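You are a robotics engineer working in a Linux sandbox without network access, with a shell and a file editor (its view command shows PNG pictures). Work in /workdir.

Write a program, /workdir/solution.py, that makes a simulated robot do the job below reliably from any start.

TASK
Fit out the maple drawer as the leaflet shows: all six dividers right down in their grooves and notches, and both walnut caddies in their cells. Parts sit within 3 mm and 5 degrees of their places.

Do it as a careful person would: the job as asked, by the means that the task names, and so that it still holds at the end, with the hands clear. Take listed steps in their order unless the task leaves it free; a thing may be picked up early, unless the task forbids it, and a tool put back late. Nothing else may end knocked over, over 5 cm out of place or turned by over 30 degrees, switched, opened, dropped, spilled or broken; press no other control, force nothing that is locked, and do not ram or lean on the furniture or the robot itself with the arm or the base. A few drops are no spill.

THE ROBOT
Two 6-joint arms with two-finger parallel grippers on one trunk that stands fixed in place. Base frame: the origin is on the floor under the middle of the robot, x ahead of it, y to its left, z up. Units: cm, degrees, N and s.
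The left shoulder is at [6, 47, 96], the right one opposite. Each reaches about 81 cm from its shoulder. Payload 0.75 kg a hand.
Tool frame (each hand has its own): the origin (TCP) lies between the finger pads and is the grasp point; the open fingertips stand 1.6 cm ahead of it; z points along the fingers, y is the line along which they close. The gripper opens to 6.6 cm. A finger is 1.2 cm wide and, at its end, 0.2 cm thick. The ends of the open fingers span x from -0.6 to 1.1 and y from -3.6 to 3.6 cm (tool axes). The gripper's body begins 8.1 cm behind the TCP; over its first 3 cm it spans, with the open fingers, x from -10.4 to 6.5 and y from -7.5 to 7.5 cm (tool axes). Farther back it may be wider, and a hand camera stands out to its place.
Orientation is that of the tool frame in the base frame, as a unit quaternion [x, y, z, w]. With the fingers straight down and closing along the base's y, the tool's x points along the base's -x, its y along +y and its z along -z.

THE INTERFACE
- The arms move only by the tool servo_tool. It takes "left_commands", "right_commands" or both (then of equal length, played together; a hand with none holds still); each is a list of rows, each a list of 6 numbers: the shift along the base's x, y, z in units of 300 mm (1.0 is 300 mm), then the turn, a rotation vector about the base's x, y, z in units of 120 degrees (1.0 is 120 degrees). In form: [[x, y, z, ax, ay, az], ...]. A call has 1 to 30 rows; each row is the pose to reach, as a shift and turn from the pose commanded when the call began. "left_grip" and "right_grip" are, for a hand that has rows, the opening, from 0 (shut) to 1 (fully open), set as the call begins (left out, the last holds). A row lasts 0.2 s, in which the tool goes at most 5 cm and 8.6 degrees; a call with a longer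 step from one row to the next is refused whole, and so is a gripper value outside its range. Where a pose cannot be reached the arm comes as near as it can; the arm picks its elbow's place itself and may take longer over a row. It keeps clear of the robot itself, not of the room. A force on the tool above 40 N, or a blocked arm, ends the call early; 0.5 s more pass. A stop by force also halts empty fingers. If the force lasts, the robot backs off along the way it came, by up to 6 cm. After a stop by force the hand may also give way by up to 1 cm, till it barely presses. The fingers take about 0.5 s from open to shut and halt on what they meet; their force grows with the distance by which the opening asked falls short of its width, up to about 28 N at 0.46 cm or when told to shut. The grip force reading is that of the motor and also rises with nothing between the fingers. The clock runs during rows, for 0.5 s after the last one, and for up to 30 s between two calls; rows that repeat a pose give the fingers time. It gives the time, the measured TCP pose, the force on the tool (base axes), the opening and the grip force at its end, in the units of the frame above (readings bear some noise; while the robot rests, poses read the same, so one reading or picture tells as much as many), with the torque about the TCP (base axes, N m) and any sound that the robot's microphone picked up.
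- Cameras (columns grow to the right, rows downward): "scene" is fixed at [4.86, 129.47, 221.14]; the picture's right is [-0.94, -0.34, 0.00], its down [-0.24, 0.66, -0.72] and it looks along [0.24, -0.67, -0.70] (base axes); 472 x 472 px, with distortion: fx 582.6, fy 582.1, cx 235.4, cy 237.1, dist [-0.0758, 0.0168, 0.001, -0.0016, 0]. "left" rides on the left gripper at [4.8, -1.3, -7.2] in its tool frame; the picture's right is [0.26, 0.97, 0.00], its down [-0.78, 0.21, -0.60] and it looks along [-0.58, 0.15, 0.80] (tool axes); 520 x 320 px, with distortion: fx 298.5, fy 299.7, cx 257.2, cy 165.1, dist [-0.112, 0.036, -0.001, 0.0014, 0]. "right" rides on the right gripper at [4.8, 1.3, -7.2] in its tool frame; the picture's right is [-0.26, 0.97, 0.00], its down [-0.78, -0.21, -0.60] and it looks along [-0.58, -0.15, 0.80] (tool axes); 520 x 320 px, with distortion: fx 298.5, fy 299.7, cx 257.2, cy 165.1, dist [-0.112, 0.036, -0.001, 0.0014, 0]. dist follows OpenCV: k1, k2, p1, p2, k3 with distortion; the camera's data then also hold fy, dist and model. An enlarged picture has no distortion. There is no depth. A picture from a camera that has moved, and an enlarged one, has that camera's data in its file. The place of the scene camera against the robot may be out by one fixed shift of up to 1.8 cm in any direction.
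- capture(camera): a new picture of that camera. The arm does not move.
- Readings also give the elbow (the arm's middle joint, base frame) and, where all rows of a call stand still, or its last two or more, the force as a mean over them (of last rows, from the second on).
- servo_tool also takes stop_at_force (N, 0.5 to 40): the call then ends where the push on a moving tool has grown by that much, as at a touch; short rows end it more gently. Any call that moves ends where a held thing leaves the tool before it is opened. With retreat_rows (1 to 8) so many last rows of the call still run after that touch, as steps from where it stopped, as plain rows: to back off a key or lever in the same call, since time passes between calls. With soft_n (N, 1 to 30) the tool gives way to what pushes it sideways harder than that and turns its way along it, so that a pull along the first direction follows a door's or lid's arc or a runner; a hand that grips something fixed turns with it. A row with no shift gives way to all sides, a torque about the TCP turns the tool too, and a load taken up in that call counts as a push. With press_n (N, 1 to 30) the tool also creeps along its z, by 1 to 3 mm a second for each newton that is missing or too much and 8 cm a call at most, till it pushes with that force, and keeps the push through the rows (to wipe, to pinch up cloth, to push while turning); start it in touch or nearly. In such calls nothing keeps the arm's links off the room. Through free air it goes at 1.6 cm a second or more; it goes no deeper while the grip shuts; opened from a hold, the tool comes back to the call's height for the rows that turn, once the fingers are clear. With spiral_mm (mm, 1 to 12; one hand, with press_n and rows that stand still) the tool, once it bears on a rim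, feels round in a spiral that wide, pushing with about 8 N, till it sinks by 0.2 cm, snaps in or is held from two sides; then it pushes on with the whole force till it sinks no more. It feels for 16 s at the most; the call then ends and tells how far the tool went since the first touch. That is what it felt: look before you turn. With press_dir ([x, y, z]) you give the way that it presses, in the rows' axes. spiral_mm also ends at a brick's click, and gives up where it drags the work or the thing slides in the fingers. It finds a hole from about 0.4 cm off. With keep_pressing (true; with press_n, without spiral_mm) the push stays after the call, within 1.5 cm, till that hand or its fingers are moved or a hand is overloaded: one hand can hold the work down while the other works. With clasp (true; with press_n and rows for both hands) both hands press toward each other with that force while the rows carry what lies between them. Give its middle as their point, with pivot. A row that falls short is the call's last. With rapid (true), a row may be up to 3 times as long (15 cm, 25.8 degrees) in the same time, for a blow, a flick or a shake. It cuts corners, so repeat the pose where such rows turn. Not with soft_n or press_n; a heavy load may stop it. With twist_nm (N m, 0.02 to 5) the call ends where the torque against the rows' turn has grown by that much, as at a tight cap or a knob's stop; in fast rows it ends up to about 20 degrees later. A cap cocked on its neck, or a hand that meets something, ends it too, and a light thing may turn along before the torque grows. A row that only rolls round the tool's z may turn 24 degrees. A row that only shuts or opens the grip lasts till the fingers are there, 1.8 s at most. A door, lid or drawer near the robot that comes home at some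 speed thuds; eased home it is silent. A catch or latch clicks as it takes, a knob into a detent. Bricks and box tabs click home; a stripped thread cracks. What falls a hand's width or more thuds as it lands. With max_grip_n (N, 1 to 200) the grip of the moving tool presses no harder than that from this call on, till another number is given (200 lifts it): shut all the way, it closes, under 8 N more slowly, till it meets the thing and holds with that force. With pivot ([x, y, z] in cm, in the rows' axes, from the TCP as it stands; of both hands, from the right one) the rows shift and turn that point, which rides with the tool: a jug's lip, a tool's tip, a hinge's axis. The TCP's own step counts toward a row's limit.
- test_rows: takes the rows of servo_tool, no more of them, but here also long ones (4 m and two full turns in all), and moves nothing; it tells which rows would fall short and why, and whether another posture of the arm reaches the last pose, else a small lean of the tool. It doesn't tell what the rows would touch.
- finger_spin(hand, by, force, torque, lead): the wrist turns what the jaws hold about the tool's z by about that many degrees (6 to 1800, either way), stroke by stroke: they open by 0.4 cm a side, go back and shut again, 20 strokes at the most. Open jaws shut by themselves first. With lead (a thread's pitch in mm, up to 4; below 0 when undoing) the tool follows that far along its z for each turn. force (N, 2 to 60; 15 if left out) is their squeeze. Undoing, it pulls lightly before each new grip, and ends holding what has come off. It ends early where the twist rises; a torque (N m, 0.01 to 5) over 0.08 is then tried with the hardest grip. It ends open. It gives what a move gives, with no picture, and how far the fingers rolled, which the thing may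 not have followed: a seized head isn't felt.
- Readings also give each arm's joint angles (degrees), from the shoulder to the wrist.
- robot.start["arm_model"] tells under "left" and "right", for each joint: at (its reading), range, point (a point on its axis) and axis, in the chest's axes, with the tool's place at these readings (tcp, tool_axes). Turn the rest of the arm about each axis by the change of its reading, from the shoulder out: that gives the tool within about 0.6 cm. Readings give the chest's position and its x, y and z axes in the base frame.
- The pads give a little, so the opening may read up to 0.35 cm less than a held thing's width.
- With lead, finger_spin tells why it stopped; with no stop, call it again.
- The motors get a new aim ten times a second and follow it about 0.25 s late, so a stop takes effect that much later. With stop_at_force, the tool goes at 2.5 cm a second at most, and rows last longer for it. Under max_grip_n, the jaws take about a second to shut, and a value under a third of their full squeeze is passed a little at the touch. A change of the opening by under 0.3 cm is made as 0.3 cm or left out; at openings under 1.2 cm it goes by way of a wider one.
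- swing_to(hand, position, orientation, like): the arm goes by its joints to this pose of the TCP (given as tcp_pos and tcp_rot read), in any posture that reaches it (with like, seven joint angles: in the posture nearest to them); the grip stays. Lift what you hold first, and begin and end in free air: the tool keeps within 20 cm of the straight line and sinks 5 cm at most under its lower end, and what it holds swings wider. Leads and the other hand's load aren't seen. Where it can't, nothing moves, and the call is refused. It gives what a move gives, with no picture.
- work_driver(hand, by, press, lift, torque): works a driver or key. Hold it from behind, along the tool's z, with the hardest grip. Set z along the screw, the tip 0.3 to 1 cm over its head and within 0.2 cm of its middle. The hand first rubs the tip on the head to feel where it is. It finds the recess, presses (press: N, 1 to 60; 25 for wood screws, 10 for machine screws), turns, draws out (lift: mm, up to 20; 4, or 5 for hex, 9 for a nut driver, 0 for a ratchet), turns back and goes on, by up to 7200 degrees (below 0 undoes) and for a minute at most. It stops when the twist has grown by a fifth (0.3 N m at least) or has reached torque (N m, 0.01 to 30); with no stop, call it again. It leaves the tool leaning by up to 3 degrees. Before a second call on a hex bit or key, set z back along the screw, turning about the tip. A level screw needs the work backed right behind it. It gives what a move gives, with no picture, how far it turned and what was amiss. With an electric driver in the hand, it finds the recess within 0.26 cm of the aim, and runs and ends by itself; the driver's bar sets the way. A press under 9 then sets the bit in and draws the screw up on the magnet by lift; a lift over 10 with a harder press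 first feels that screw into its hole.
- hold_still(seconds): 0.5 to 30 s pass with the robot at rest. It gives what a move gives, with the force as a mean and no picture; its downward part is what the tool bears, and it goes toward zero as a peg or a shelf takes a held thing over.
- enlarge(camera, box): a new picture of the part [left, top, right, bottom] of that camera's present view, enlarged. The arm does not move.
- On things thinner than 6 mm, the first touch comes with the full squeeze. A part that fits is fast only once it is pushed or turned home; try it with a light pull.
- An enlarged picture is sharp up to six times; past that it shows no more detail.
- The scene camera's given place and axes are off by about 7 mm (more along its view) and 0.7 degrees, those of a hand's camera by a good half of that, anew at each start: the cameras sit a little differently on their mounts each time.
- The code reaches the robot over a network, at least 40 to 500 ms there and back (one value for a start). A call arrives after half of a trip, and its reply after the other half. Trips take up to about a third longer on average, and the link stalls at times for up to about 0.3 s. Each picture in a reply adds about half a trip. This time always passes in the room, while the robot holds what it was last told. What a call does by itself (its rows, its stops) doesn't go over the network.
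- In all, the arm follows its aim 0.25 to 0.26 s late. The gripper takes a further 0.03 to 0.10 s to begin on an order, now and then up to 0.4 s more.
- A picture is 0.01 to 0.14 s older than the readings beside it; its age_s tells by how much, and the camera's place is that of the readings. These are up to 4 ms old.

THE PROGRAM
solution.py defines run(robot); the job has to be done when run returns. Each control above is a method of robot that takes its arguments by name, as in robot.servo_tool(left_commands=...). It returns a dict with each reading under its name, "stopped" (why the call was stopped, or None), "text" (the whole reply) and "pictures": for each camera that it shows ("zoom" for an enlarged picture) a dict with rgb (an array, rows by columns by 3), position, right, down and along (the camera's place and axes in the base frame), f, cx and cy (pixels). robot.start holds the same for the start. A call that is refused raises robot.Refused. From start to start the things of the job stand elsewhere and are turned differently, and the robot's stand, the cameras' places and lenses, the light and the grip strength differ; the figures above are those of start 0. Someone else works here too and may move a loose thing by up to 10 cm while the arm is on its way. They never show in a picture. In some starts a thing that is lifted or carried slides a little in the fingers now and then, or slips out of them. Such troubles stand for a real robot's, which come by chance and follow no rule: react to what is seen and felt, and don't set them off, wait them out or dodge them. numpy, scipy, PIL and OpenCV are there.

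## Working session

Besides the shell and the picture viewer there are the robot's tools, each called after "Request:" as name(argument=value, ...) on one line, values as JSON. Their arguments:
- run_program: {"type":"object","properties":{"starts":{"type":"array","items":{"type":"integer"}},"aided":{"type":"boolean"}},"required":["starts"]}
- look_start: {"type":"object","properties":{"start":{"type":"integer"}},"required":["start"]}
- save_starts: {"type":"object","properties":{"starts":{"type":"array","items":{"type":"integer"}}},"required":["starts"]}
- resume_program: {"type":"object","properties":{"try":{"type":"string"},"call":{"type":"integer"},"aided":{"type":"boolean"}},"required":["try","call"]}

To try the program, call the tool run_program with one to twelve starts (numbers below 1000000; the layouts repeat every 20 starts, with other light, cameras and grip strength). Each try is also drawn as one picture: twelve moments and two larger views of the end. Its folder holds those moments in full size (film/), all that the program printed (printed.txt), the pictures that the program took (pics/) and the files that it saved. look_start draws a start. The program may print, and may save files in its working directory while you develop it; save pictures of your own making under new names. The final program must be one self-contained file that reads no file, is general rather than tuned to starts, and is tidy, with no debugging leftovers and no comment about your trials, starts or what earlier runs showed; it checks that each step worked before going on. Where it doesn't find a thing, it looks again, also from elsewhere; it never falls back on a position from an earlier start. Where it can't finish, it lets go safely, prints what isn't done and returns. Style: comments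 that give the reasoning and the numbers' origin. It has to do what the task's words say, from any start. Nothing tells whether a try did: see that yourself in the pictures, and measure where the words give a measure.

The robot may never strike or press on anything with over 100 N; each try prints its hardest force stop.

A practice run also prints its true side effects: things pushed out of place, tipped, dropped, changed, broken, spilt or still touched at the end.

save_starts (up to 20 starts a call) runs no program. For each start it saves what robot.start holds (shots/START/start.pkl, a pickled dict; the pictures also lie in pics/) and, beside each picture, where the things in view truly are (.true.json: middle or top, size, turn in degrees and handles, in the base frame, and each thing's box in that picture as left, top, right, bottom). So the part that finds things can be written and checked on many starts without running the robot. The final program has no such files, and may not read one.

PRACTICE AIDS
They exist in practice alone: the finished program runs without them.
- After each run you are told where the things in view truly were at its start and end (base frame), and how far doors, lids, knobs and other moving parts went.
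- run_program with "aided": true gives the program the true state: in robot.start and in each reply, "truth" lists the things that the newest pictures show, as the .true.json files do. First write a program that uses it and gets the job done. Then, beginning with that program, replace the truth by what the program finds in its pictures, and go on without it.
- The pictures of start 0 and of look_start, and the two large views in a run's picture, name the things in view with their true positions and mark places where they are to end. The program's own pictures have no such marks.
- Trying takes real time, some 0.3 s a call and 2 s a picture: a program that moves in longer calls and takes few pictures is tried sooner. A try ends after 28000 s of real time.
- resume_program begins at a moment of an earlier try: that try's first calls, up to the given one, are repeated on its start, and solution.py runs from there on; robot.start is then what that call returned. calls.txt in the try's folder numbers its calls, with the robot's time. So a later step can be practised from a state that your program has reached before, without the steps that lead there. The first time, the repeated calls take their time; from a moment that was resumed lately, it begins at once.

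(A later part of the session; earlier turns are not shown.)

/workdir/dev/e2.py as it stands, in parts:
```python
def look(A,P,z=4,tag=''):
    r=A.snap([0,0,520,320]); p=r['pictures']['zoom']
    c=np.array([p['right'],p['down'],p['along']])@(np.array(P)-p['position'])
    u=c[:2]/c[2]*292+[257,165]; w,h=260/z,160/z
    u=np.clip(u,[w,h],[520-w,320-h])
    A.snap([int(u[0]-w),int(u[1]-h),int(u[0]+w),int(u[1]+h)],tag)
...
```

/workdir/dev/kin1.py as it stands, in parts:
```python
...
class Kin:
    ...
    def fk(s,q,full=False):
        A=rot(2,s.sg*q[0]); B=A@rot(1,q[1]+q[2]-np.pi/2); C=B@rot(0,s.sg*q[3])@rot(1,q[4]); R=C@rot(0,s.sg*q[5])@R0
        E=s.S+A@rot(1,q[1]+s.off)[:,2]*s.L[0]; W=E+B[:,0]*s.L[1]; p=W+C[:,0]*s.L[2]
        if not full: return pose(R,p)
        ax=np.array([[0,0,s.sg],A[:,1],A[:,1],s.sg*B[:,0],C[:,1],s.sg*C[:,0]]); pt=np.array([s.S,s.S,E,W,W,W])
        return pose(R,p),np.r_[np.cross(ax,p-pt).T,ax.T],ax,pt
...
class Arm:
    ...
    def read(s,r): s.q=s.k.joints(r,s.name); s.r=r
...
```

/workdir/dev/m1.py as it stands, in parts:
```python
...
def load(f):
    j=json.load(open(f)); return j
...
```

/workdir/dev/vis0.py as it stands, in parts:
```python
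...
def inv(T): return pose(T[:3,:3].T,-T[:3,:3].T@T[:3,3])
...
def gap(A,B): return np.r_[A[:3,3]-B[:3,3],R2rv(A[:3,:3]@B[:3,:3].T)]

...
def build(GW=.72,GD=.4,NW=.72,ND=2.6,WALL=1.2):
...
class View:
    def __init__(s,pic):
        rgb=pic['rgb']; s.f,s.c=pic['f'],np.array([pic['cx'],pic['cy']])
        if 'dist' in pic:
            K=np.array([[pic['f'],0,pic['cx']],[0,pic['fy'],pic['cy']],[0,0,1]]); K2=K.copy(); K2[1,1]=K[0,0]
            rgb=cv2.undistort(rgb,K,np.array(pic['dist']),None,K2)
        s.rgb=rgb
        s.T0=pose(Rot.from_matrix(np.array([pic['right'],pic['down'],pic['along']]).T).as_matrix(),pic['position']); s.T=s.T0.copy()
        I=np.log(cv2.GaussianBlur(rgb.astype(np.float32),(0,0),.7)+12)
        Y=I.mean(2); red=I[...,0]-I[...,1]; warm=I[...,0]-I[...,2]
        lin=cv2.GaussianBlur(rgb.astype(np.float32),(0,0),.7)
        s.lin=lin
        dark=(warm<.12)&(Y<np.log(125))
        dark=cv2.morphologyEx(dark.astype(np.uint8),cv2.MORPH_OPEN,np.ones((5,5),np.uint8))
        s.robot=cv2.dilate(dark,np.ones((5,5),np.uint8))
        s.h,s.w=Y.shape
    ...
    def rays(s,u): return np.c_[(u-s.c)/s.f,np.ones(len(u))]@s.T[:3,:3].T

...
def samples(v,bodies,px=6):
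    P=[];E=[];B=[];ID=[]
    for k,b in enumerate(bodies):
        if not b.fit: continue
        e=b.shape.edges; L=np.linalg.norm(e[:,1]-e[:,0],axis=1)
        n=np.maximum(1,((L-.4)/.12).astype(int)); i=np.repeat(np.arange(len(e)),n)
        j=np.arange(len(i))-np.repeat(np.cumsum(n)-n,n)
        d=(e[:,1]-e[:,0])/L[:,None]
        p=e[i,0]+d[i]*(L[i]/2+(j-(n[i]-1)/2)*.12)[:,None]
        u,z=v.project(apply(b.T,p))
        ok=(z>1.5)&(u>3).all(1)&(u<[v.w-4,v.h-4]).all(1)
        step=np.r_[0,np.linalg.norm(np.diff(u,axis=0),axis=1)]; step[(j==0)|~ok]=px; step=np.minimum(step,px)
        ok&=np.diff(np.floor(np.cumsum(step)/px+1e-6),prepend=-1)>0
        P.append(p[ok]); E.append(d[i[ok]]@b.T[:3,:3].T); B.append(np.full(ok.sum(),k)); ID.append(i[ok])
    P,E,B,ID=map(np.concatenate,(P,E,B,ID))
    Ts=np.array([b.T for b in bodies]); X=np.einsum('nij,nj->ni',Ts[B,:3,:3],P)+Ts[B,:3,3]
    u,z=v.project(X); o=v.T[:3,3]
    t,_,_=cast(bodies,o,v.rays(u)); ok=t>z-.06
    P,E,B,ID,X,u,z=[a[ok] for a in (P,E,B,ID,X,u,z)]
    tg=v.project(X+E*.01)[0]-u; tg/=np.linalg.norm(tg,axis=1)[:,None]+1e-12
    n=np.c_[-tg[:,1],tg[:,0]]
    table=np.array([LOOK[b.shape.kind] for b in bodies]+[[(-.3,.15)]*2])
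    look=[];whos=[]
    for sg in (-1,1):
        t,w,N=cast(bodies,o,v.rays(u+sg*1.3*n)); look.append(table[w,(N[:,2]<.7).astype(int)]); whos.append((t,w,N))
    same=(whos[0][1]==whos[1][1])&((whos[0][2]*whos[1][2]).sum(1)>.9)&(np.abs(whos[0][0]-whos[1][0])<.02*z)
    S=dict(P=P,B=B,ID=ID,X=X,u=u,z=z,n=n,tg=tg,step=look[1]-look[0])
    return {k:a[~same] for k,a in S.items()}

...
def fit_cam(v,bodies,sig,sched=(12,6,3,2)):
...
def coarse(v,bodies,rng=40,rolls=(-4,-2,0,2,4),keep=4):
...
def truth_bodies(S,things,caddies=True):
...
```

```bash
cd /workdir/dev; python3 - <<'E'
import re
s=open('vis0.py').read()
s=s.replace("""    same=(whos[0][1]==whos[1][1])&((whos[0][2]*whos[1][2]).sum(1)>.9)&(np.abs(whos[0][0]-whos[1][0])<.02*z)
""","""    par=(whos[0][1]==whos[1][1])&((whos[0][2]*whos[1][2]).sum(1)>.9)
    H=[v.rays(u+sg*1.3*n)*np.minimum(w[0],1e3)[:,None] for sg,w in zip((-1,1),whos)]
    lift=((H[1]-H[0])*whos[0][2]).sum(1); same=par&(np.abs(lift)<.1)
    look[1]=look[1]+np.where(par&(np.abs(lift)<.6),np.sign(lift)*.6,0)[:,None]*[1,0]
""").replace("dark=(warm<.12)&(Y<np.log(125))","dark=((warm<.12)&(Y<np.log(125)))|((warm<.28)&(Y<np.log(85)))")
open('vis0.py','w').write(s)
E
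cat > t2.py <<'E'
from kin1 import *
import json,sys
np.set_printoptions(precision=2,suppress=True,linewidth=200)
Sh=build()
for s in (3,6,12):
    D=pickle.load(open(f'../runs/006_start{s}/log.pkl','rb'))
    B=truth_bodies(Sh,json.load(open(f'../shots/{s}/pics/000_scene.true.json'))['things'])
    out=[]
    for l in D['log']:
        if l['kind']!='pic': continue
        v=View(l['pic']); res=[]
        for sc,T in coarse(v,B,keep=2):
            v.T=T; S,C,q=fit_cam(v,B,[1,1,1,.05,.05,.05],(8,4,2)); res.append((q[0],v.T.copy(),S,C,q))
        res.sort(key=lambda a:-a[0]); _,v.T,S,C,q=res[0]
        h=l['hand']; k=Kin(D['start'],h); Tt=k.fk(l['q']); T,J,_,_=k.fk(l['q'],True)
        g=gap(v.T@inv(v.T0)@Tt,Tt)
        print(s,h[0],l['tag'][:1],np.degrees(l['q']).round(0),'err',g[:3],np.degrees(g[3:]),'dq',np.degrees(np.linalg.solve(J,g)),'q %.2f %d'%q)
        out.append(dict(h=h,tag=l['tag'],q=l['q'],qc=l['qc'],T=v.T,T0=v.T0,C=C,qual=q,k=k))
    pickle.dump(out,open(f'fix{s}.pkl','wb'))
E
python3 t2.py
```

```text
3 l  [ 40.  19.  83.  16.  73. -63.] err [-0.25  0.16 -0.47] [ 3.49 -1.71 -0.93] dq [ 1.63  0.24 -0.2  -4.05  0.49  1.7 ] q 0.83 547
3 l m [ 40.  19.  83.  16.  74. -63.] err [-0.26  0.16 -0.45] [ 3.5  -1.64 -1.03] dq [ 1.62  0.28 -0.27 -3.99  0.57  1.67] q 0.83 572
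3 l p [ 40.  18.  83.  16.  73. -64.] err [-0.27  0.16 -0.47] [ 3.53 -1.69 -0.87] dq [ 1.66  0.2  -0.13 -4.09  0.45  1.72] q 0.82 538
3 l  [ 36. -29. 139.  22.  40. -49.] err [-0.31 -0.11 -0.54] [ 3.32 -1.17 -1.52] dq [ 2.96  0.57 -0.23 -5.7  -0.29  3.95] q 0.81 577
3 l  [ 75.  25.  71. -16.  74.  56.] err [ 0.54 -0.53 -0.11] [ 2.3  -3.09 -0.35] dq [ 0.91  2.44 -3.23 -3.57  2.39  0.26] q 0.80 663
3 l  [ 41.  12. 103.  16.  61. -63.] err [-0.27  0.25 -0.33] [ 3.39 -1.4  -1.66] dq [ 1.64  0.27 -0.37 -4.12  0.8   1.97] q 0.80 656
3 l  [ 35. -10. 116.  17.  66. -71.] err [-0.24  0.31 -0.44] [ 3.49 -1.35 -1.21] dq [ 2.    0.11  0.01 -4.11  0.26  2.06] q 0.79 627
3 l m [ 35. -10. 117.  17.  66. -71.] err [-0.24  0.33 -0.46] [ 3.48 -1.32 -1.28] dq [ 1.95  0.13  0.04 -4.08  0.23  2.03] q 0.79 645
3 l p [ 34. -11. 116.  17.  66. -73.] err [-0.24  0.31 -0.46] [ 3.52 -1.3  -1.18] dq [ 1.98  0.09  0.04 -4.15  0.22  2.06] q 0.80 695
3 l  [ 58.  46.  40.  -2. 103.  57.] err [ 0.6  -0.32 -0.24] [ 3.05 -2.36  0.07] dq [ 0.93  4.02 -6.81 -3.55  4.15  0.58] q 0.80 500
3 l  [ 46. -25. 127.   8.  64.   7.] err [ 0.31 -0.1  -0.28] [ 3.53 -1.68 -1.01] dq [ 2.55  1.6  -1.2  -4.45  0.62  2.69] q 0.77 464
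3 l  [ 65.  42.  44.  -7. 102.  42.] err [ 0.5  -0.45 -0.22] [ 2.98 -2.77  0.17] dq [ 1.07  3.88 -6.18 -3.74  3.94  0.47] q 0.78 573
3 l  [ 41. -10. 131.  24.  46. -47.] err [-0.33  0.1  -0.43] [ 3.16 -1.23 -2.11] dq [ 2.14  0.51 -0.51 -4.66  0.37  2.82] q 0.80 670
3 l m [ 41. -10. 132.  24.  47. -47.] err [-0.31  0.08 -0.42] [ 3.17 -1.21 -2.12] dq [ 2.19  0.56 -0.58 -4.62  0.38  2.83] q 0.79 684
3 l p [ 41. -11. 131.  24.  46. -47.] err [-0.33  0.06 -0.41] [ 3.19 -1.27 -2.01] dq [ 2.24  0.49 -0.54 -4.75  0.35  2.97] q 0.79 652
3 l  [ 46.  10. 106.   2.  50. -34.] err [-0.11 -0.02 -0.31] [ 3.21 -1.65 -1.55] dq [ 1.68  0.72 -0.65 -4.42  1.01  2.14] q 0.79 655
3 l  [ 80.  44.  48. -20.  91.  82.] err [ 0.78 -0.52 -0.  ] [ 2.   -3.17  0.01] dq [ 0.48  3.55 -5.68 -3.46  3.55 -0.62] q 0.75 632
3 l  [65.  8. 96. -5. 81.  9.] err [ 0.46 -0.24 -0.14] [ 3.02 -2.82 -0.93] dq [ 1.52  1.81 -1.84 -3.79  1.69  1.4 ] q 0.77 613
3 l  [ 43.  22.  75.  11.  82. -56.] err [-0.11  0.16 -0.37] [ 3.5  -1.89 -0.67] dq [ 1.57  0.46 -0.51 -3.92  0.81  1.56] q 0.83 607
3 l m [ 43.  23.  75.  11.  82. -57.] err [-0.11  0.17 -0.37] [ 3.52 -1.91 -0.77] dq [ 1.55  0.46 -0.52 -3.93  0.8   1.54] q 0.83 640
3 l p [ 43.  22.  75.  11.  82. -57.] err [-0.1   0.16 -0.38] [ 3.52 -1.88 -0.61] dq [ 1.56  0.45 -0.48 -3.95  0.77  1.55] q 0.82 596
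3 l  [ 54.  -2. 105.  -0.  61.  32.] err [ 0.4  -0.29 -0.22] [ 3.21 -2.11 -0.93] dq [ 1.61  1.74 -1.85 -4.13  1.49  1.61] q 0.77 477
3 l  [  21.   17.   78.   16.   89. -107.] err [-0.3   0.35 -0.29] [ 3.76 -0.64 -0.64] dq [ 1.35 -0.18  0.16 -3.67  0.48  1.21] q 0.81 676
3 l  [ 70.  20.  91. -22.  63.  68.] err [ 0.68 -0.55  0.07] [ 2.43 -2.7  -1.05] dq [ 0.77  2.08 -2.73 -3.3   2.23  0.12] q 0.81 502
3 r  [ 34.  16.  85.  -6.  82. -69.] err [-0.51  0.64 -0.26] [ 3.11 -1.5   0.58] dq [ 0.29 -2.08  3.33  1.68 -4.27 -0.23] q 0.80 581
3 r m [ 34.  17.  86.  -6.  82. -69.] err [-0.4   0.65 -0.22] [ 3.03 -1.22  0.58] dq [ 0.2  -1.72  2.72  1.75 -3.77 -0.43] q 0.79 553
3 r p [ 34.  16.  85.  -6.  82. -69.] err [-0.48  0.65 -0.25] [ 3.09 -1.48  0.61] dq [ 0.28 -2.02  3.25  1.68 -4.23 -0.24] q 0.80 622
3 r  [ 60. -15. 134.  -8.  54.  -4.] err [-0.9   1.19 -0.06] [ 3.33 -0.22  0.21] dq [ 2.01 -0.75  0.99  1.25 -3.07  1.57] q 0.77 781
3 r  [ 26.  11. 100.  17.  75. -72.] err [-0.28  0.62 -0.01] [ 2.66 -2.35 -0.82] dq [ 0.31 -1.99  2.9   1.83 -4.19 -0.69] q 0.79 723
3 r  [64. 24. 85. -5. 57. 44.] err [-0.47  1.22  0.26] [ 3.32 -0.18  0.27] dq [ 0.63 -0.3   0.42  1.22 -3.17  0.26] q 0.72 557
3 r  [ 53.  22.  85.   2.  69. -49.] err [-0.61  0.91  0.12] [ 3.34 -0.64  0.09] dq [ 0.65 -1.32  2.03  1.58 -3.77 -0.01] q 0.79 537
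3 r m [ 53.  22.  85.   2.  69. -49.] err [-0.63  0.92  0.08] [ 3.39 -0.71  0.03] dq [ 0.69 -1.37  2.18  1.57 -3.95  0.06] q 0.79 534
3 r p [ 53.  21.  84.   2.  69. -49.] err [-0.64  0.92  0.1 ] [ 3.41 -0.76  0.13] dq [ 0.71 -1.4   2.27  1.53 -4.05  0.07] q 0.79 586
3 r  [ 63.  11. 110.  -2.  44.   7.] err [-0.63  1.21  0.29] [ 3.25 -0.36 -0.19] dq [ 1.13 -0.43  0.55  1.   -3.15  0.96] q 0.77 536
3 r  [75. 37. 65. -5. 72. 91.] err [-0.45  1.22  0.17] [3.35 0.79 0.58] dq [ 0.18 -0.05 -0.11  1.69 -2.91 -0.48] q 0.74 412
3 r  [ 41.  23.  78.   4.  86. -27.] err [-0.43  0.95 -0.1 ] [ 3.37 -1.14  0.09] dq [ 0.46 -1.51  2.43  1.86 -3.98 -0.25] q 0.81 651
3 r  [ 33.  27.  75.  17.  72. -66.] err [-0.3   0.63  0.16] [ 2.91 -2.21 -0.63] dq [ 0.37 -2.23  3.83  1.66 -5.04 -0.8 ] q 0.76 541
3 r m [ 33.  29.  75.  17.  72. -65.] err [-0.3   0.65  0.16] [ 2.9  -2.11 -0.68] dq [ 0.36 -2.16  3.73  1.71 -4.92 -0.78] q 0.76 547
3 r p [ 33.  27.  74.  17.  72. -66.] err [-0.29  0.64  0.17] [ 2.96 -2.17 -0.6 ] dq [ 0.34 -2.21  3.82  1.72 -5.02 -0.85] q 0.78 524
3 r  [61. 36. 48.  2. 87. 39.] err [-0.42  1.15  0.21] [ 3.57 -0.29  0.59] dq [ 0.42 -0.97  1.66  1.51 -3.94 -0.18] q 0.77 512
3 r  [ 32. -18. 132.  20.  61. -62.] err [-0.32  0.78  0.19] [ 2.6  -2.21 -1.02] dq [ 1.28 -2.03  1.85  1.55 -3.47  0.65] q 0.78 634
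3 r  [ 34.   4. 106.  -0.  73. -55.] err [-0.49  0.82 -0.19] [ 3.08 -1.69  0.09] dq [ 0.62 -1.75  2.52  1.7  -3.9  -0.04] q 0.80 738
3 r  [ 45. -16. 123.   9.  56.   2.] err [-0.28  1.04  0.37] [ 3.12 -1.47 -0.3 ] dq [ 1.28 -1.04  0.99  1.11 -3.34  0.81] q 0.81 636
3 r m [ 45. -16. 124.   9.  56.   1.] err [-0.3   1.03  0.36] [ 3.11 -1.47 -0.35] dq [ 1.3  -1.09  1.04  1.13 -3.33  0.84] q 0.80 639
3 r p [ 45. -16. 122.   9.  56.   1.] err [-0.3   1.05  0.4 ] [ 3.11 -1.46 -0.26] dq [ 1.33 -1.04  0.96  1.06 -3.3   0.88] q 0.81 634
3 r  [49. 10. 87.  0. 84. -6.] err [-0.56  1.14 -0.04] [ 3.35 -0.84  0.34] dq [ 0.88 -1.11  1.6   1.59 -3.57  0.32] q 0.80 574
3 r  [ 36.   3. 115.  24.  45. -46.] err [0.03 0.58 0.44] [ 2.24 -2.12 -1.33] dq [ 0.7  -1.28  1.55  1.46 -3.62  0.03] q 0.75 492
3 r  [ 70.  37.  68. -14.  80.  81.] err [-0.46  1.16 -0.25] [3.21 0.84 0.76] dq [ 0.23 -0.11  0.24  1.76 -3.   -0.26] q 0.80 539
6 l  [  8. -55. 145.  19.  82. -54.] err [-0.54  0.44  0.66] [ 0.54  1.36 -3.45] dq [-2.82  0.68 -1.67  0.43  4.33 -5.19] q 0.78 710
6 l m [  8. -56. 146.  19.  82. -54.] err [-0.52  0.45  0.7 ] [ 0.49  1.42 -3.49] dq [-2.91  0.79 -1.75  0.39  4.42 -5.28] q 0.78 709
6 l p [  7. -56. 145.  19.  83. -55.] err [-0.52  0.42  0.67] [ 0.56  1.36 -3.45] dq [-2.81  0.77 -1.72  0.43  4.28 -5.2 ] q 0.79 715
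6 l  [ 58.  -2. 113.  -9.  63.  -7.] err [-0.18  1.02  0.62] [ 3.07  1.2  -2.35] dq [-0.48 -0.41 -0.98  0.02  4.21 -3.49] q 0.81 562
6 l  [ 53. -17. 129.  -6.  59.   5.] err [-0.26  0.84  0.63] [ 2.97  1.41 -2.5 ] dq [-0.48 -0.24 -1.4   0.07  4.53 -3.55] q 0.81 558
6 l  [ 30.  -8. 116.   6.  62. -77.] err [-0.32  0.94  0.64] [ 1.34  1.7  -2.98] dq [-1.37 -0.31 -1.22  0.26  4.07 -4.09] q 0.82 559
6 l  [ 21. -20. 124.   7.  73. -57.] err [-0.33  0.63  0.86] [ 0.81  2.05 -3.13] dq [-1.21  0.22 -1.94  0.05  4.38 -3.88] q 0.80 764
6 l m [ 22. -20. 125.   7.  74. -56.] err [-0.31  0.62  0.9 ] [ 0.74  2.13 -3.15] dq [-1.21  0.29 -2.04  0.02  4.48 -3.87] q 0.80 789
6 l p [ 21. -21. 124.   6.  74. -56.] err [-0.36  0.65  0.86] [ 0.86  2.1  -3.12] dq [-1.22  0.25 -1.98  0.05  4.46 -3.89] q 0.79 755
6 l  [53. 28. 69.  7. 83. 96.] err [0.47 0.38 0.79] [ 2.14  1.97 -3.2 ] dq [-0.83  2.22 -5.15  0.21  6.25 -3.36] q 0.79 512
6 l  [ 69. -15. 118.  -8.  78.  25.] err [-0.01  0.79  0.76] [ 3.33  1.11 -2.43] dq [-0.44  0.36 -1.76 -0.07  4.48 -3.49] q 0.83 639
6 l  [  4. -17. 117.  13.  73. -88.] err [-0.54  0.5   0.72] [ 0.19  1.65 -3.2 ] dq [-1.21  0.16 -1.69  0.18  4.08 -3.65] q 0.77 643
6 l  [52. 25. 85.  8. 68. 77.] err [0.28 0.44 0.83] [ 2.03  1.89 -3.16] dq [-0.74  1.1  -3.54  0.07  5.66 -3.24] q 0.81 511
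6 l m [53. 26. 85.  8. 68. 78.] err [0.3  0.43 0.84] [ 1.96  1.94 -3.2 ] dq [-0.77  1.09 -3.51  0.09  5.62 -3.31] q 0.80 481
6 l p [52. 25. 85.  7. 69. 78.] err [0.26 0.46 0.82] [ 2.08  1.83 -3.18] dq [-0.74  1.08 -3.48  0.08  5.6  -3.3 ] q 0.82 508
6 l  [ 33.  -0. 106.   1.  80. -26.] err [-0.21  0.51  1.04] [ 1.31  2.48 -2.9 ] dq [-0.48  0.47 -2.43 -0.12  4.8  -3.3 ] q 0.77 631
6 l  [ 20. -16. 117.   0.  74. -74.] err [-0.39  0.65  0.81] [ 0.97  2.3  -2.84] dq [-1.1   0.21 -1.91  0.18  4.22 -3.95] q 0.78 735
6 l  [55. 11. 98. -6. 77. 55.] err [0.05 0.33 0.84] [ 2.8   2.13 -2.55] dq [-0.26  1.13 -3.03 -0.05  5.14 -3.3 ] q 0.82 487
6 l  [ 74.   2. 120. -30.  45.  76.] err [0.22 0.94 0.4 ] [ 4.19 -0.38 -1.27] dq [-0.2  -0.22 -0.99  0.87  4.22 -4.17] q 0.79 488
6 l m [ 75.   2. 121. -31.  46.  78.] err [0.23 0.88 0.42] [ 4.22 -0.41 -1.25] dq [-0.17 -0.14 -1.12  0.95  4.3  -4.22] q 0.76 522
6 l p [ 75.   1. 120. -31.  46.  77.] err [0.25 0.95 0.39] [ 4.21 -0.44 -1.22] dq [-0.23 -0.23 -0.99  0.9   4.21 -4.25] q 0.78 503
6 l  [71.  6. 99. -4. 79. 81.] err [0.3  0.38 0.78] [ 3.23  1.39 -2.6 ] dq [-0.63  1.28 -3.04  0.06  5.05 -3.58] q 0.81 619
6 l  [ 29. -13. 129.  20.  50. -40.] err [ 0.88  0.37 -0.25] [ 0.28  2.04 -4.64] dq [-3.11  3.23 -2.84  2.67  3.88 -8.34] q 0.65 392
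6 l  [ 61.  -4. 107.   7.  76.  56.] err [0.14 0.56 0.84] [ 2.48  1.39 -3.21] dq [-0.75  0.91 -2.72 -0.03  5.1  -3.36] q 0.82 596
6 r  [ 73.   1. 113.   0.  59.  -1.] err [-0.12  0.12  0.45] [ 1.48  0.99 -1.24] dq [-0.47 -0.87  0.22  1.5  -0.48  0.15] q 0.83 681
6 r m [ 74.   3. 113.  -0.  59.  -0.] err [-0.12  0.13  0.46] [ 1.5   0.99 -1.27] dq [-0.47 -0.88  0.24  1.5  -0.52  0.14] q 0.83 600
6 r p [ 73.   2. 112.  -0.  59.  -1.] err [-0.13  0.12  0.45] [ 1.53  1.01 -1.21] dq [-0.45 -0.88  0.27  1.52 -0.56  0.15] q 0.83 718
6 r  [ 81.  36.  52. -15.  77.  65.] err [-0.18 -0.06  0.44] [ 1.52  0.86 -0.69] dq [-0.13 -1.31  1.49  0.84 -1.34  1.01] q 0.83 667
6 r  [64. 24. 80.  6. 73. 23.] err [-0.04  0.07  0.49] [ 1.47  0.64 -1.24] dq [-0.39 -0.9   0.62  1.24 -0.82  0.48] q 0.83 618
6 r  [ 60.  21.  88.  -2.  68. -36.] err [0.02 0.17 0.46] [ 1.54  0.91 -1.1 ] dq [-0.58 -0.54 -0.07  1.63 -0.29  0.02] q 0.82 712
6 r  [75. 38. 56. -5. 92. 19.] err [-0.07  0.15  0.46] [ 1.5   0.84 -0.89] dq [-0.37 -0.84  0.44  1.26 -0.79  0.5 ] q 0.81 690
6 r m [75. 40. 56. -5. 92. 20.] err [-0.08  0.16  0.47] [ 1.48  0.8  -0.91] dq [-0.34 -0.86  0.45  1.23 -0.78  0.51] q 0.81 597
6 r p [74. 38. 56. -5. 91. 19.] err [-0.1   0.13  0.48] [ 1.52  0.85 -0.88] dq [-0.35 -0.89  0.52  1.27 -0.82  0.53] q 0.81 720
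6 r  [ 66.  14.  85.   5.  88. -20.] err [0.01 0.15 0.42] [ 1.5   0.89 -1.14] dq [-0.66 -0.6   0.05  1.48 -0.47  0.2 ] q 0.83 524
6 r  [ 57.  28.  67.   6.  74. -27.] err [0.1  0.02 0.49] [ 1.69  0.89 -0.97] dq [-0.67 -0.7   0.44  1.67 -0.68  0.07] q 0.83 532
6 r  [ 63.  28.  67.  -7.  79. -23.] err [-0.02  0.1   0.46] [ 1.75  0.9  -0.84] dq [-0.52 -0.75  0.3   1.55 -0.69  0.27] q 0.82 630
6 r  [64. 20. 84.  0. 78. 12.] err [-0.09  0.15  0.43] [ 1.49  0.57 -1.13] dq [-0.35 -0.74  0.28  1.21 -0.63  0.49] q 0.82 671
6 r m [65. 20. 84.  1. 78. 12.] err [-0.07  0.12  0.42] [ 1.5   0.59 -1.15] dq [-0.4  -0.79  0.37  1.23 -0.69  0.44] q 0.82 657
6 r p [64. 18. 84. -0. 78. 12.] err [-0.07  0.1   0.43] [ 1.5   0.6  -1.09] dq [-0.4  -0.8   0.37  1.22 -0.66  0.42] q 0.82 676
6 r  [ 51.  38.  58.  15.  83. -69.] err [0.16 0.18 0.51] [ 1.37  0.92 -1.1 ] dq [-0.58 -0.15 -0.44  1.58  0.    0.37] q 0.81 508
6 r  [59. 26. 65.  4. 97.  5.] err [-0.02  0.1   0.42] [ 1.48  0.46 -1.  ] dq [-0.45 -0.71  0.31  1.22 -0.67  0.49] q 0.83 711
6 r  [ 59.  13.  91.  -3.  69. -40.] err [0.01 0.12 0.48] [ 1.59  0.96 -1.03] dq [-0.64 -0.55 -0.14  1.68 -0.19  0.  ] q 0.82 707
6 r  [75. 28. 65.  4. 88. 58.] err [-0.11  0.08  0.52] [ 1.31  0.72 -1.11] dq [-0.27 -0.87  0.48  1.04 -0.74  0.74] q 0.82 473
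6 r m [75. 29. 65.  4. 88. 58.] err [-0.1   0.06  0.49] [ 1.29  0.65 -1.1 ] dq [-0.27 -0.93  0.62  0.99 -0.83  0.7 ] q 0.82 479
6 r p [75. 27. 65.  4. 87. 58.] err [-0.11  0.01  0.52] [ 1.34  0.73 -1.03] dq [-0.3  -1.04  0.75  1.05 -0.86  0.64] q 0.82 467
6 r  [ 39.   8. 107.  35.  61. -85.] err [0.34 0.   0.5 ] [ 1.11  0.87 -1.37] dq [-0.85 -0.17 -0.3   1.4   0.44  0.19] q 0.81 510
6 r  [ 47.  18. 100.  27.  41. -44.] err [ 0.24 -0.12  0.49] [ 1.44  0.66 -1.37] dq [-0.72 -0.64  0.46  1.95 -0.33 -0.46] q 0.80 529
6 r  [ 60.  21.  85.  14.  54. -21.] err [ 0.14 -0.04  0.55] [ 1.57  0.93 -1.18] dq [-0.64 -0.81  0.6   1.74 -0.69 -0.11] q 0.83 507
12 l  [ 35. -11. 118.  15.  58. -32.] err [ 0.09  0.21 -0.31] [ 2.36 -1.6  -1.57] dq [ 1.14  0.21 -0.03 -3.08 -0.25  0.43] q 0.72 790
12 l m [ 35. -11. 119.  15.  58. -32.] err [ 0.08  0.21 -0.31] [ 2.37 -1.58 -1.62] dq [ 1.15  0.22 -0.06 -3.09 -0.21  0.45] q 0.72 793
12 l p [ 34. -12. 118.  15.  58. -33.] err [ 0.09  0.21 -0.34] [ 2.38 -1.58 -1.53] dq [ 1.11  0.22  0.01 -3.06 -0.3   0.38] q 0.71 775
12 l  [ 53.  40.  49.  -7.  83. -15.] err [ 0.13  0.01 -0.09] [ 1.79 -2.18 -0.97] dq [ 0.87  0.21  0.03 -2.81 -0.12 -0.1 ] q 0.74 617
12 l  [49. 23. 81. -5. 68.  0.] err [ 0.09  0.01 -0.09] [ 2.03 -1.93 -1.51] dq [ 1.    0.28 -0.14 -2.89  0.14  0.16] q 0.73 624
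12 l  [ 36.  33.  59.   4.  78. -69.] err [ 0.16 -0.05 -0.19] [ 2.26 -1.82 -0.89] dq [ 0.99  0.33 -0.33 -2.93 -0.16  0.18] q 0.72 674
12 l  [ 33.  19.  80.   6.  79. -45.] err [ 0.15  0.13 -0.09] [ 2.53 -1.51 -1.32] dq [ 1.03  0.27 -0.44 -2.99  0.24  0.19] q 0.73 874
12 l m [ 33.  19.  80.   6.  79. -44.] err [ 0.18  0.14 -0.08] [ 2.57 -1.48 -1.39] dq [ 1.01  0.34 -0.58 -3.01  0.36  0.16] q 0.73 887
12 l p [ 32.  18.  79.   5.  79. -44.] err [ 0.17  0.14 -0.11] [ 2.52 -1.51 -1.26] dq [ 1.    0.28 -0.4  -2.97  0.18  0.13] q 0.73 853
12 l  [59. 23. 71. -7. 86. 12.] err [ 0.12 -0.01 -0.05] [ 1.75 -2.17 -1.06] dq [ 1.04  0.34 -0.21 -2.77  0.24  0.13] q 0.75 755
12 l  [ 22.  19.  75.  10.  76. -68.] err [ 0.08  0.07 -0.21] [ 2.66 -1.3  -1.01] dq [ 1.07  0.08 -0.03 -2.99 -0.31  0.22] q 0.73 705
12 l  [ 31.  22.  71.  -0.  83. -63.] err [0.25 0.05 0.01] [ 2.5  -1.51 -1.03] dq [ 1.    0.37 -0.57 -2.93  0.18  0.12] q 0.72 787
12 l  [ 63.  36.  68. -20.  58.  53.] err [-0.16 -0.27 -0.06] [ 1.54 -2.1  -1.47] dq [ 1.    0.47 -0.29 -2.65  0.28  0.09] q 0.65 654
12 l m [ 63.  37.  69. -21.  57.  54.] err [-0.15 -0.24 -0.02] [ 1.53 -2.03 -1.62] dq [ 0.96  0.4  -0.25 -2.56  0.31 -0.05] q 0.65 743
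12 l p [ 63.  36.  68. -21.  57.  54.] err [-0.13 -0.26 -0.03] [ 1.57 -2.04 -1.45] dq [ 0.94  0.49 -0.39 -2.55  0.38 -0.06] q 0.66 587
12 l  [ 36.  25.  81.  15.  57. -27.] err [ 0.01  0.02 -0.28] [ 2.34 -1.28 -1.56] dq [ 0.83  0.46 -0.66 -2.86  0.51  0.22] q 0.67 530
12 l  [55. 41. 40.  8. 98. 52.] err [-0.11 -0.11 -0.28] [ 1.81 -1.85 -0.56] dq [ 1.1   0.67 -0.9  -2.57  0.62  0.23] q 0.62 818
12 l  [ 31.  12. 104.   7.  55. -79.] err [ 0.21  0.04 -0.05] [ 2.36 -1.3  -1.96] dq [ 0.99  0.4  -0.66 -3.09  0.32  0.44] q 0.69 807
12 l  [ 26.  38.  69.  34.  63. -78.] err [-0.16 -0.1  -0.61] [ 2.48 -1.26 -1.44] dq [ 0.96  0.38 -0.43 -2.95 -0.23  0.34] q 0.74 611
12 l m [ 25.  40.  69.  35.  64. -78.] err [-0.19 -0.08 -0.61] [ 2.48 -1.33 -1.49] dq [ 0.97  0.26 -0.24 -2.96 -0.37  0.3 ] q 0.72 655
12 l p [ 25.  38.  69.  34.  63. -78.] err [-0.14 -0.13 -0.59] [ 2.53 -1.25 -1.39] dq [ 0.98  0.4  -0.52 -3.02 -0.18  0.43] q 0.75 592
12 l  [ 24.  21.  90.  20.  61. -84.] err [ 0.02  0.04 -0.31] [ 2.55 -1.25 -1.64] dq [ 1.04  0.26 -0.35 -3.09 -0.16  0.47] q 0.70 840
12 l  [ 33.  18.  81.   5.  93. -22.] err [ 0.26  0.21 -0.03] [ 2.56 -1.08 -1.39] dq [ 0.91  0.6  -0.95 -2.78  0.82  0.02] q 0.71 446
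12 l  [ 63.  43.  47. -11.  72.  53.] err [-0.15 -0.16 -0.14] [ 1.56 -2.08 -0.96] dq [ 0.99  0.49 -0.41 -2.55  0.34 -0.05] q 0.66 735
12 r  [ 35.   9.  91.   1.  89. -50.] err [-0.16 -0.12  0.67] [-0.15 -2.37  6.42] dq [ 1.24 -1.73  0.84 -2.31 -0.84 -4.84] q 0.80 503
12 r m [ 36.  10.  91.   1.  89. -50.] err [-0.14 -0.14  0.67] [-0.   -2.34  6.45] dq [ 1.19 -1.78  0.9  -2.29 -0.89 -4.9 ] q 0.80 524
12 r p [ 35.   9.  90.   1.  88. -50.] err [-0.17 -0.11  0.64] [-0.25 -2.45  6.39] dq [ 1.25 -1.74  0.93 -2.32 -0.94 -4.82] q 0.81 549
12 r  [ 32.  29.  67.  11.  78. -53.] err [-0.37 -0.29  0.48] [-1.09 -3.82  5.83] dq [ 0.8  -2.37  2.87 -2.24 -2.2  -5.38] q 0.76 584
12 r  [ 37.  44.  40.  -0.  89. -78.] err [-0.29 -0.13  0.67] [-1.3  -3.29  5.86] dq [ 0.87 -3.48  5.3  -2.29 -3.7  -5.29] q 0.79 590
12 r  [ 37.  24.  74.  -3.  75. -49.] err [-0.45 -0.03  0.73] [-1.52 -3.11  6.32] dq [ 1.23 -2.27  2.43 -2.46 -1.92 -4.74] q 0.78 692
12 r  [ 37.  16.  89.   0.  76. -17.] err [-0.56  0.16  0.62] [-0.82 -2.77  6.61] dq [ 1.78 -2.05  1.78 -2.51 -1.43 -4.18] q 0.79 676
12 r m [ 36.  16.  90.   1.  76. -16.] err [-0.56  0.18  0.6 ] [-0.78 -2.75  6.63] dq [ 1.84 -2.04  1.77 -2.56 -1.43 -4.09] q 0.77 652
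12 r p [ 36.  15.  90.   0.  76. -17.] err [-0.63  0.18  0.59] [-0.99 -2.91  6.56] dq [ 1.9  -2.15  1.95 -2.62 -1.55 -4.02] q 0.77 709
12 r  [50. 42. 57.  1. 84. 27.] err [0.59 1.28 1.39] [-0.63  0.56  5.42] dq [ 0.47  3.82 -9.63 -0.25  6.74 -4.79] q 0.47 658
12 r  [ 42.  43.  47.  -3.  91. -69.] err [-0.55 -0.27  0.09] [ 0.4  -2.86  5.69] dq [ 0.77 -4.97  8.95 -1.61 -6.65 -4.58] q 0.66 577
12 r  [ 28.  44.  47.  15.  94. -90.] err [-0.04 -0.35  0.27] [-0.07 -3.82  5.53] dq [ 0.5  -2.63  3.81 -2.29 -3.04 -6.04] q 0.77 544
12 r  [ 33.  24.  67.   1.  97. -22.] err [-0.56  0.16  0.58] [-0.49 -2.53  6.1 ] dq [ 1.66 -2.25  2.26 -2.48 -1.78 -4.45] q 0.79 675
12 r m [ 34.  24.  68.   1.  97. -21.] err [-0.57  0.17  0.54] [-0.4  -2.56  6.12] dq [ 1.71 -2.28  2.38 -2.51 -1.92 -4.39] q 0.79 650
12 r p [ 34.  23.  68.   1.  97. -22.] err [-0.56  0.15  0.54] [-0.58 -2.57  6.04] dq [ 1.64 -2.25  2.32 -2.45 -1.85 -4.43] q 0.78 689
12 r  [ 29.  14.  90.   2.  68. -71.] err [-0.21 -0.25  0.72] [-1.63 -3.2   6.43] dq [ 0.84 -2.    1.58 -2.35 -1.4  -5.13] q 0.79 720
12 r  [59. 40. 48. -5. 95. 61.] err [-0.88  0.92  0.55] [-0.1  -2.02  6.04] dq [ 2.06 -0.44 -0.19 -1.96 -0.66 -4.04] q 0.73 692
12 r  [50. 15. 85.  4. 82. 32.] err [-0.66  0.57  0.58] [ 0.14 -2.64  6.26] dq [ 2.18 -1.09  0.31 -2.11 -0.74 -3.78] q 0.75 557
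12 r  [  11.   21.   87.   32.   81. -105.] err [-0.08 -0.83  0.01] [-1.2  -4.67  5.12] dq [-0.01 -1.42  1.14 -2.57 -1.22 -5.86] q 0.76 519
12 r m [  11.   22.   88.   32.   81. -105.] err [-0.08 -0.83  0.02] [-1.09 -4.6   5.19] dq [ 0.01 -1.36  1.   -2.67 -1.09 -5.75] q 0.75 531
12 r p [  10.   21.   87.   32.   81. -106.] err [-0.08 -0.82 -0.03] [-1.24 -4.62  5.12] dq [-0.02 -1.34  1.11 -2.55 -1.2  -5.88] q 0.75 519
12 r  [ 19.  26.  87.  33.  58. -69.] err [-0.58 -0.5   0.14] [-2.37 -4.87  5.32] dq [ 0.6  -2.15  2.59 -2.43 -2.03 -5.55] q 0.76 572
12 r  [ 63.  35.  63. -16.  71.  50.] err [-0.91  0.78  0.7 ] [-1.31 -2.48  6.31] dq [ 1.83 -0.81  0.54 -2.03 -0.82 -4.2 ] q 0.58 663
12 r  [ 67.  50.  37. -23.  93.  98.] err [-0.67  0.57 -0.26] [-1.62 -2.27  5.61] dq [ 1.75 -1.37  3.79 -2.7  -3.21 -2.96] q 0.56 511
```

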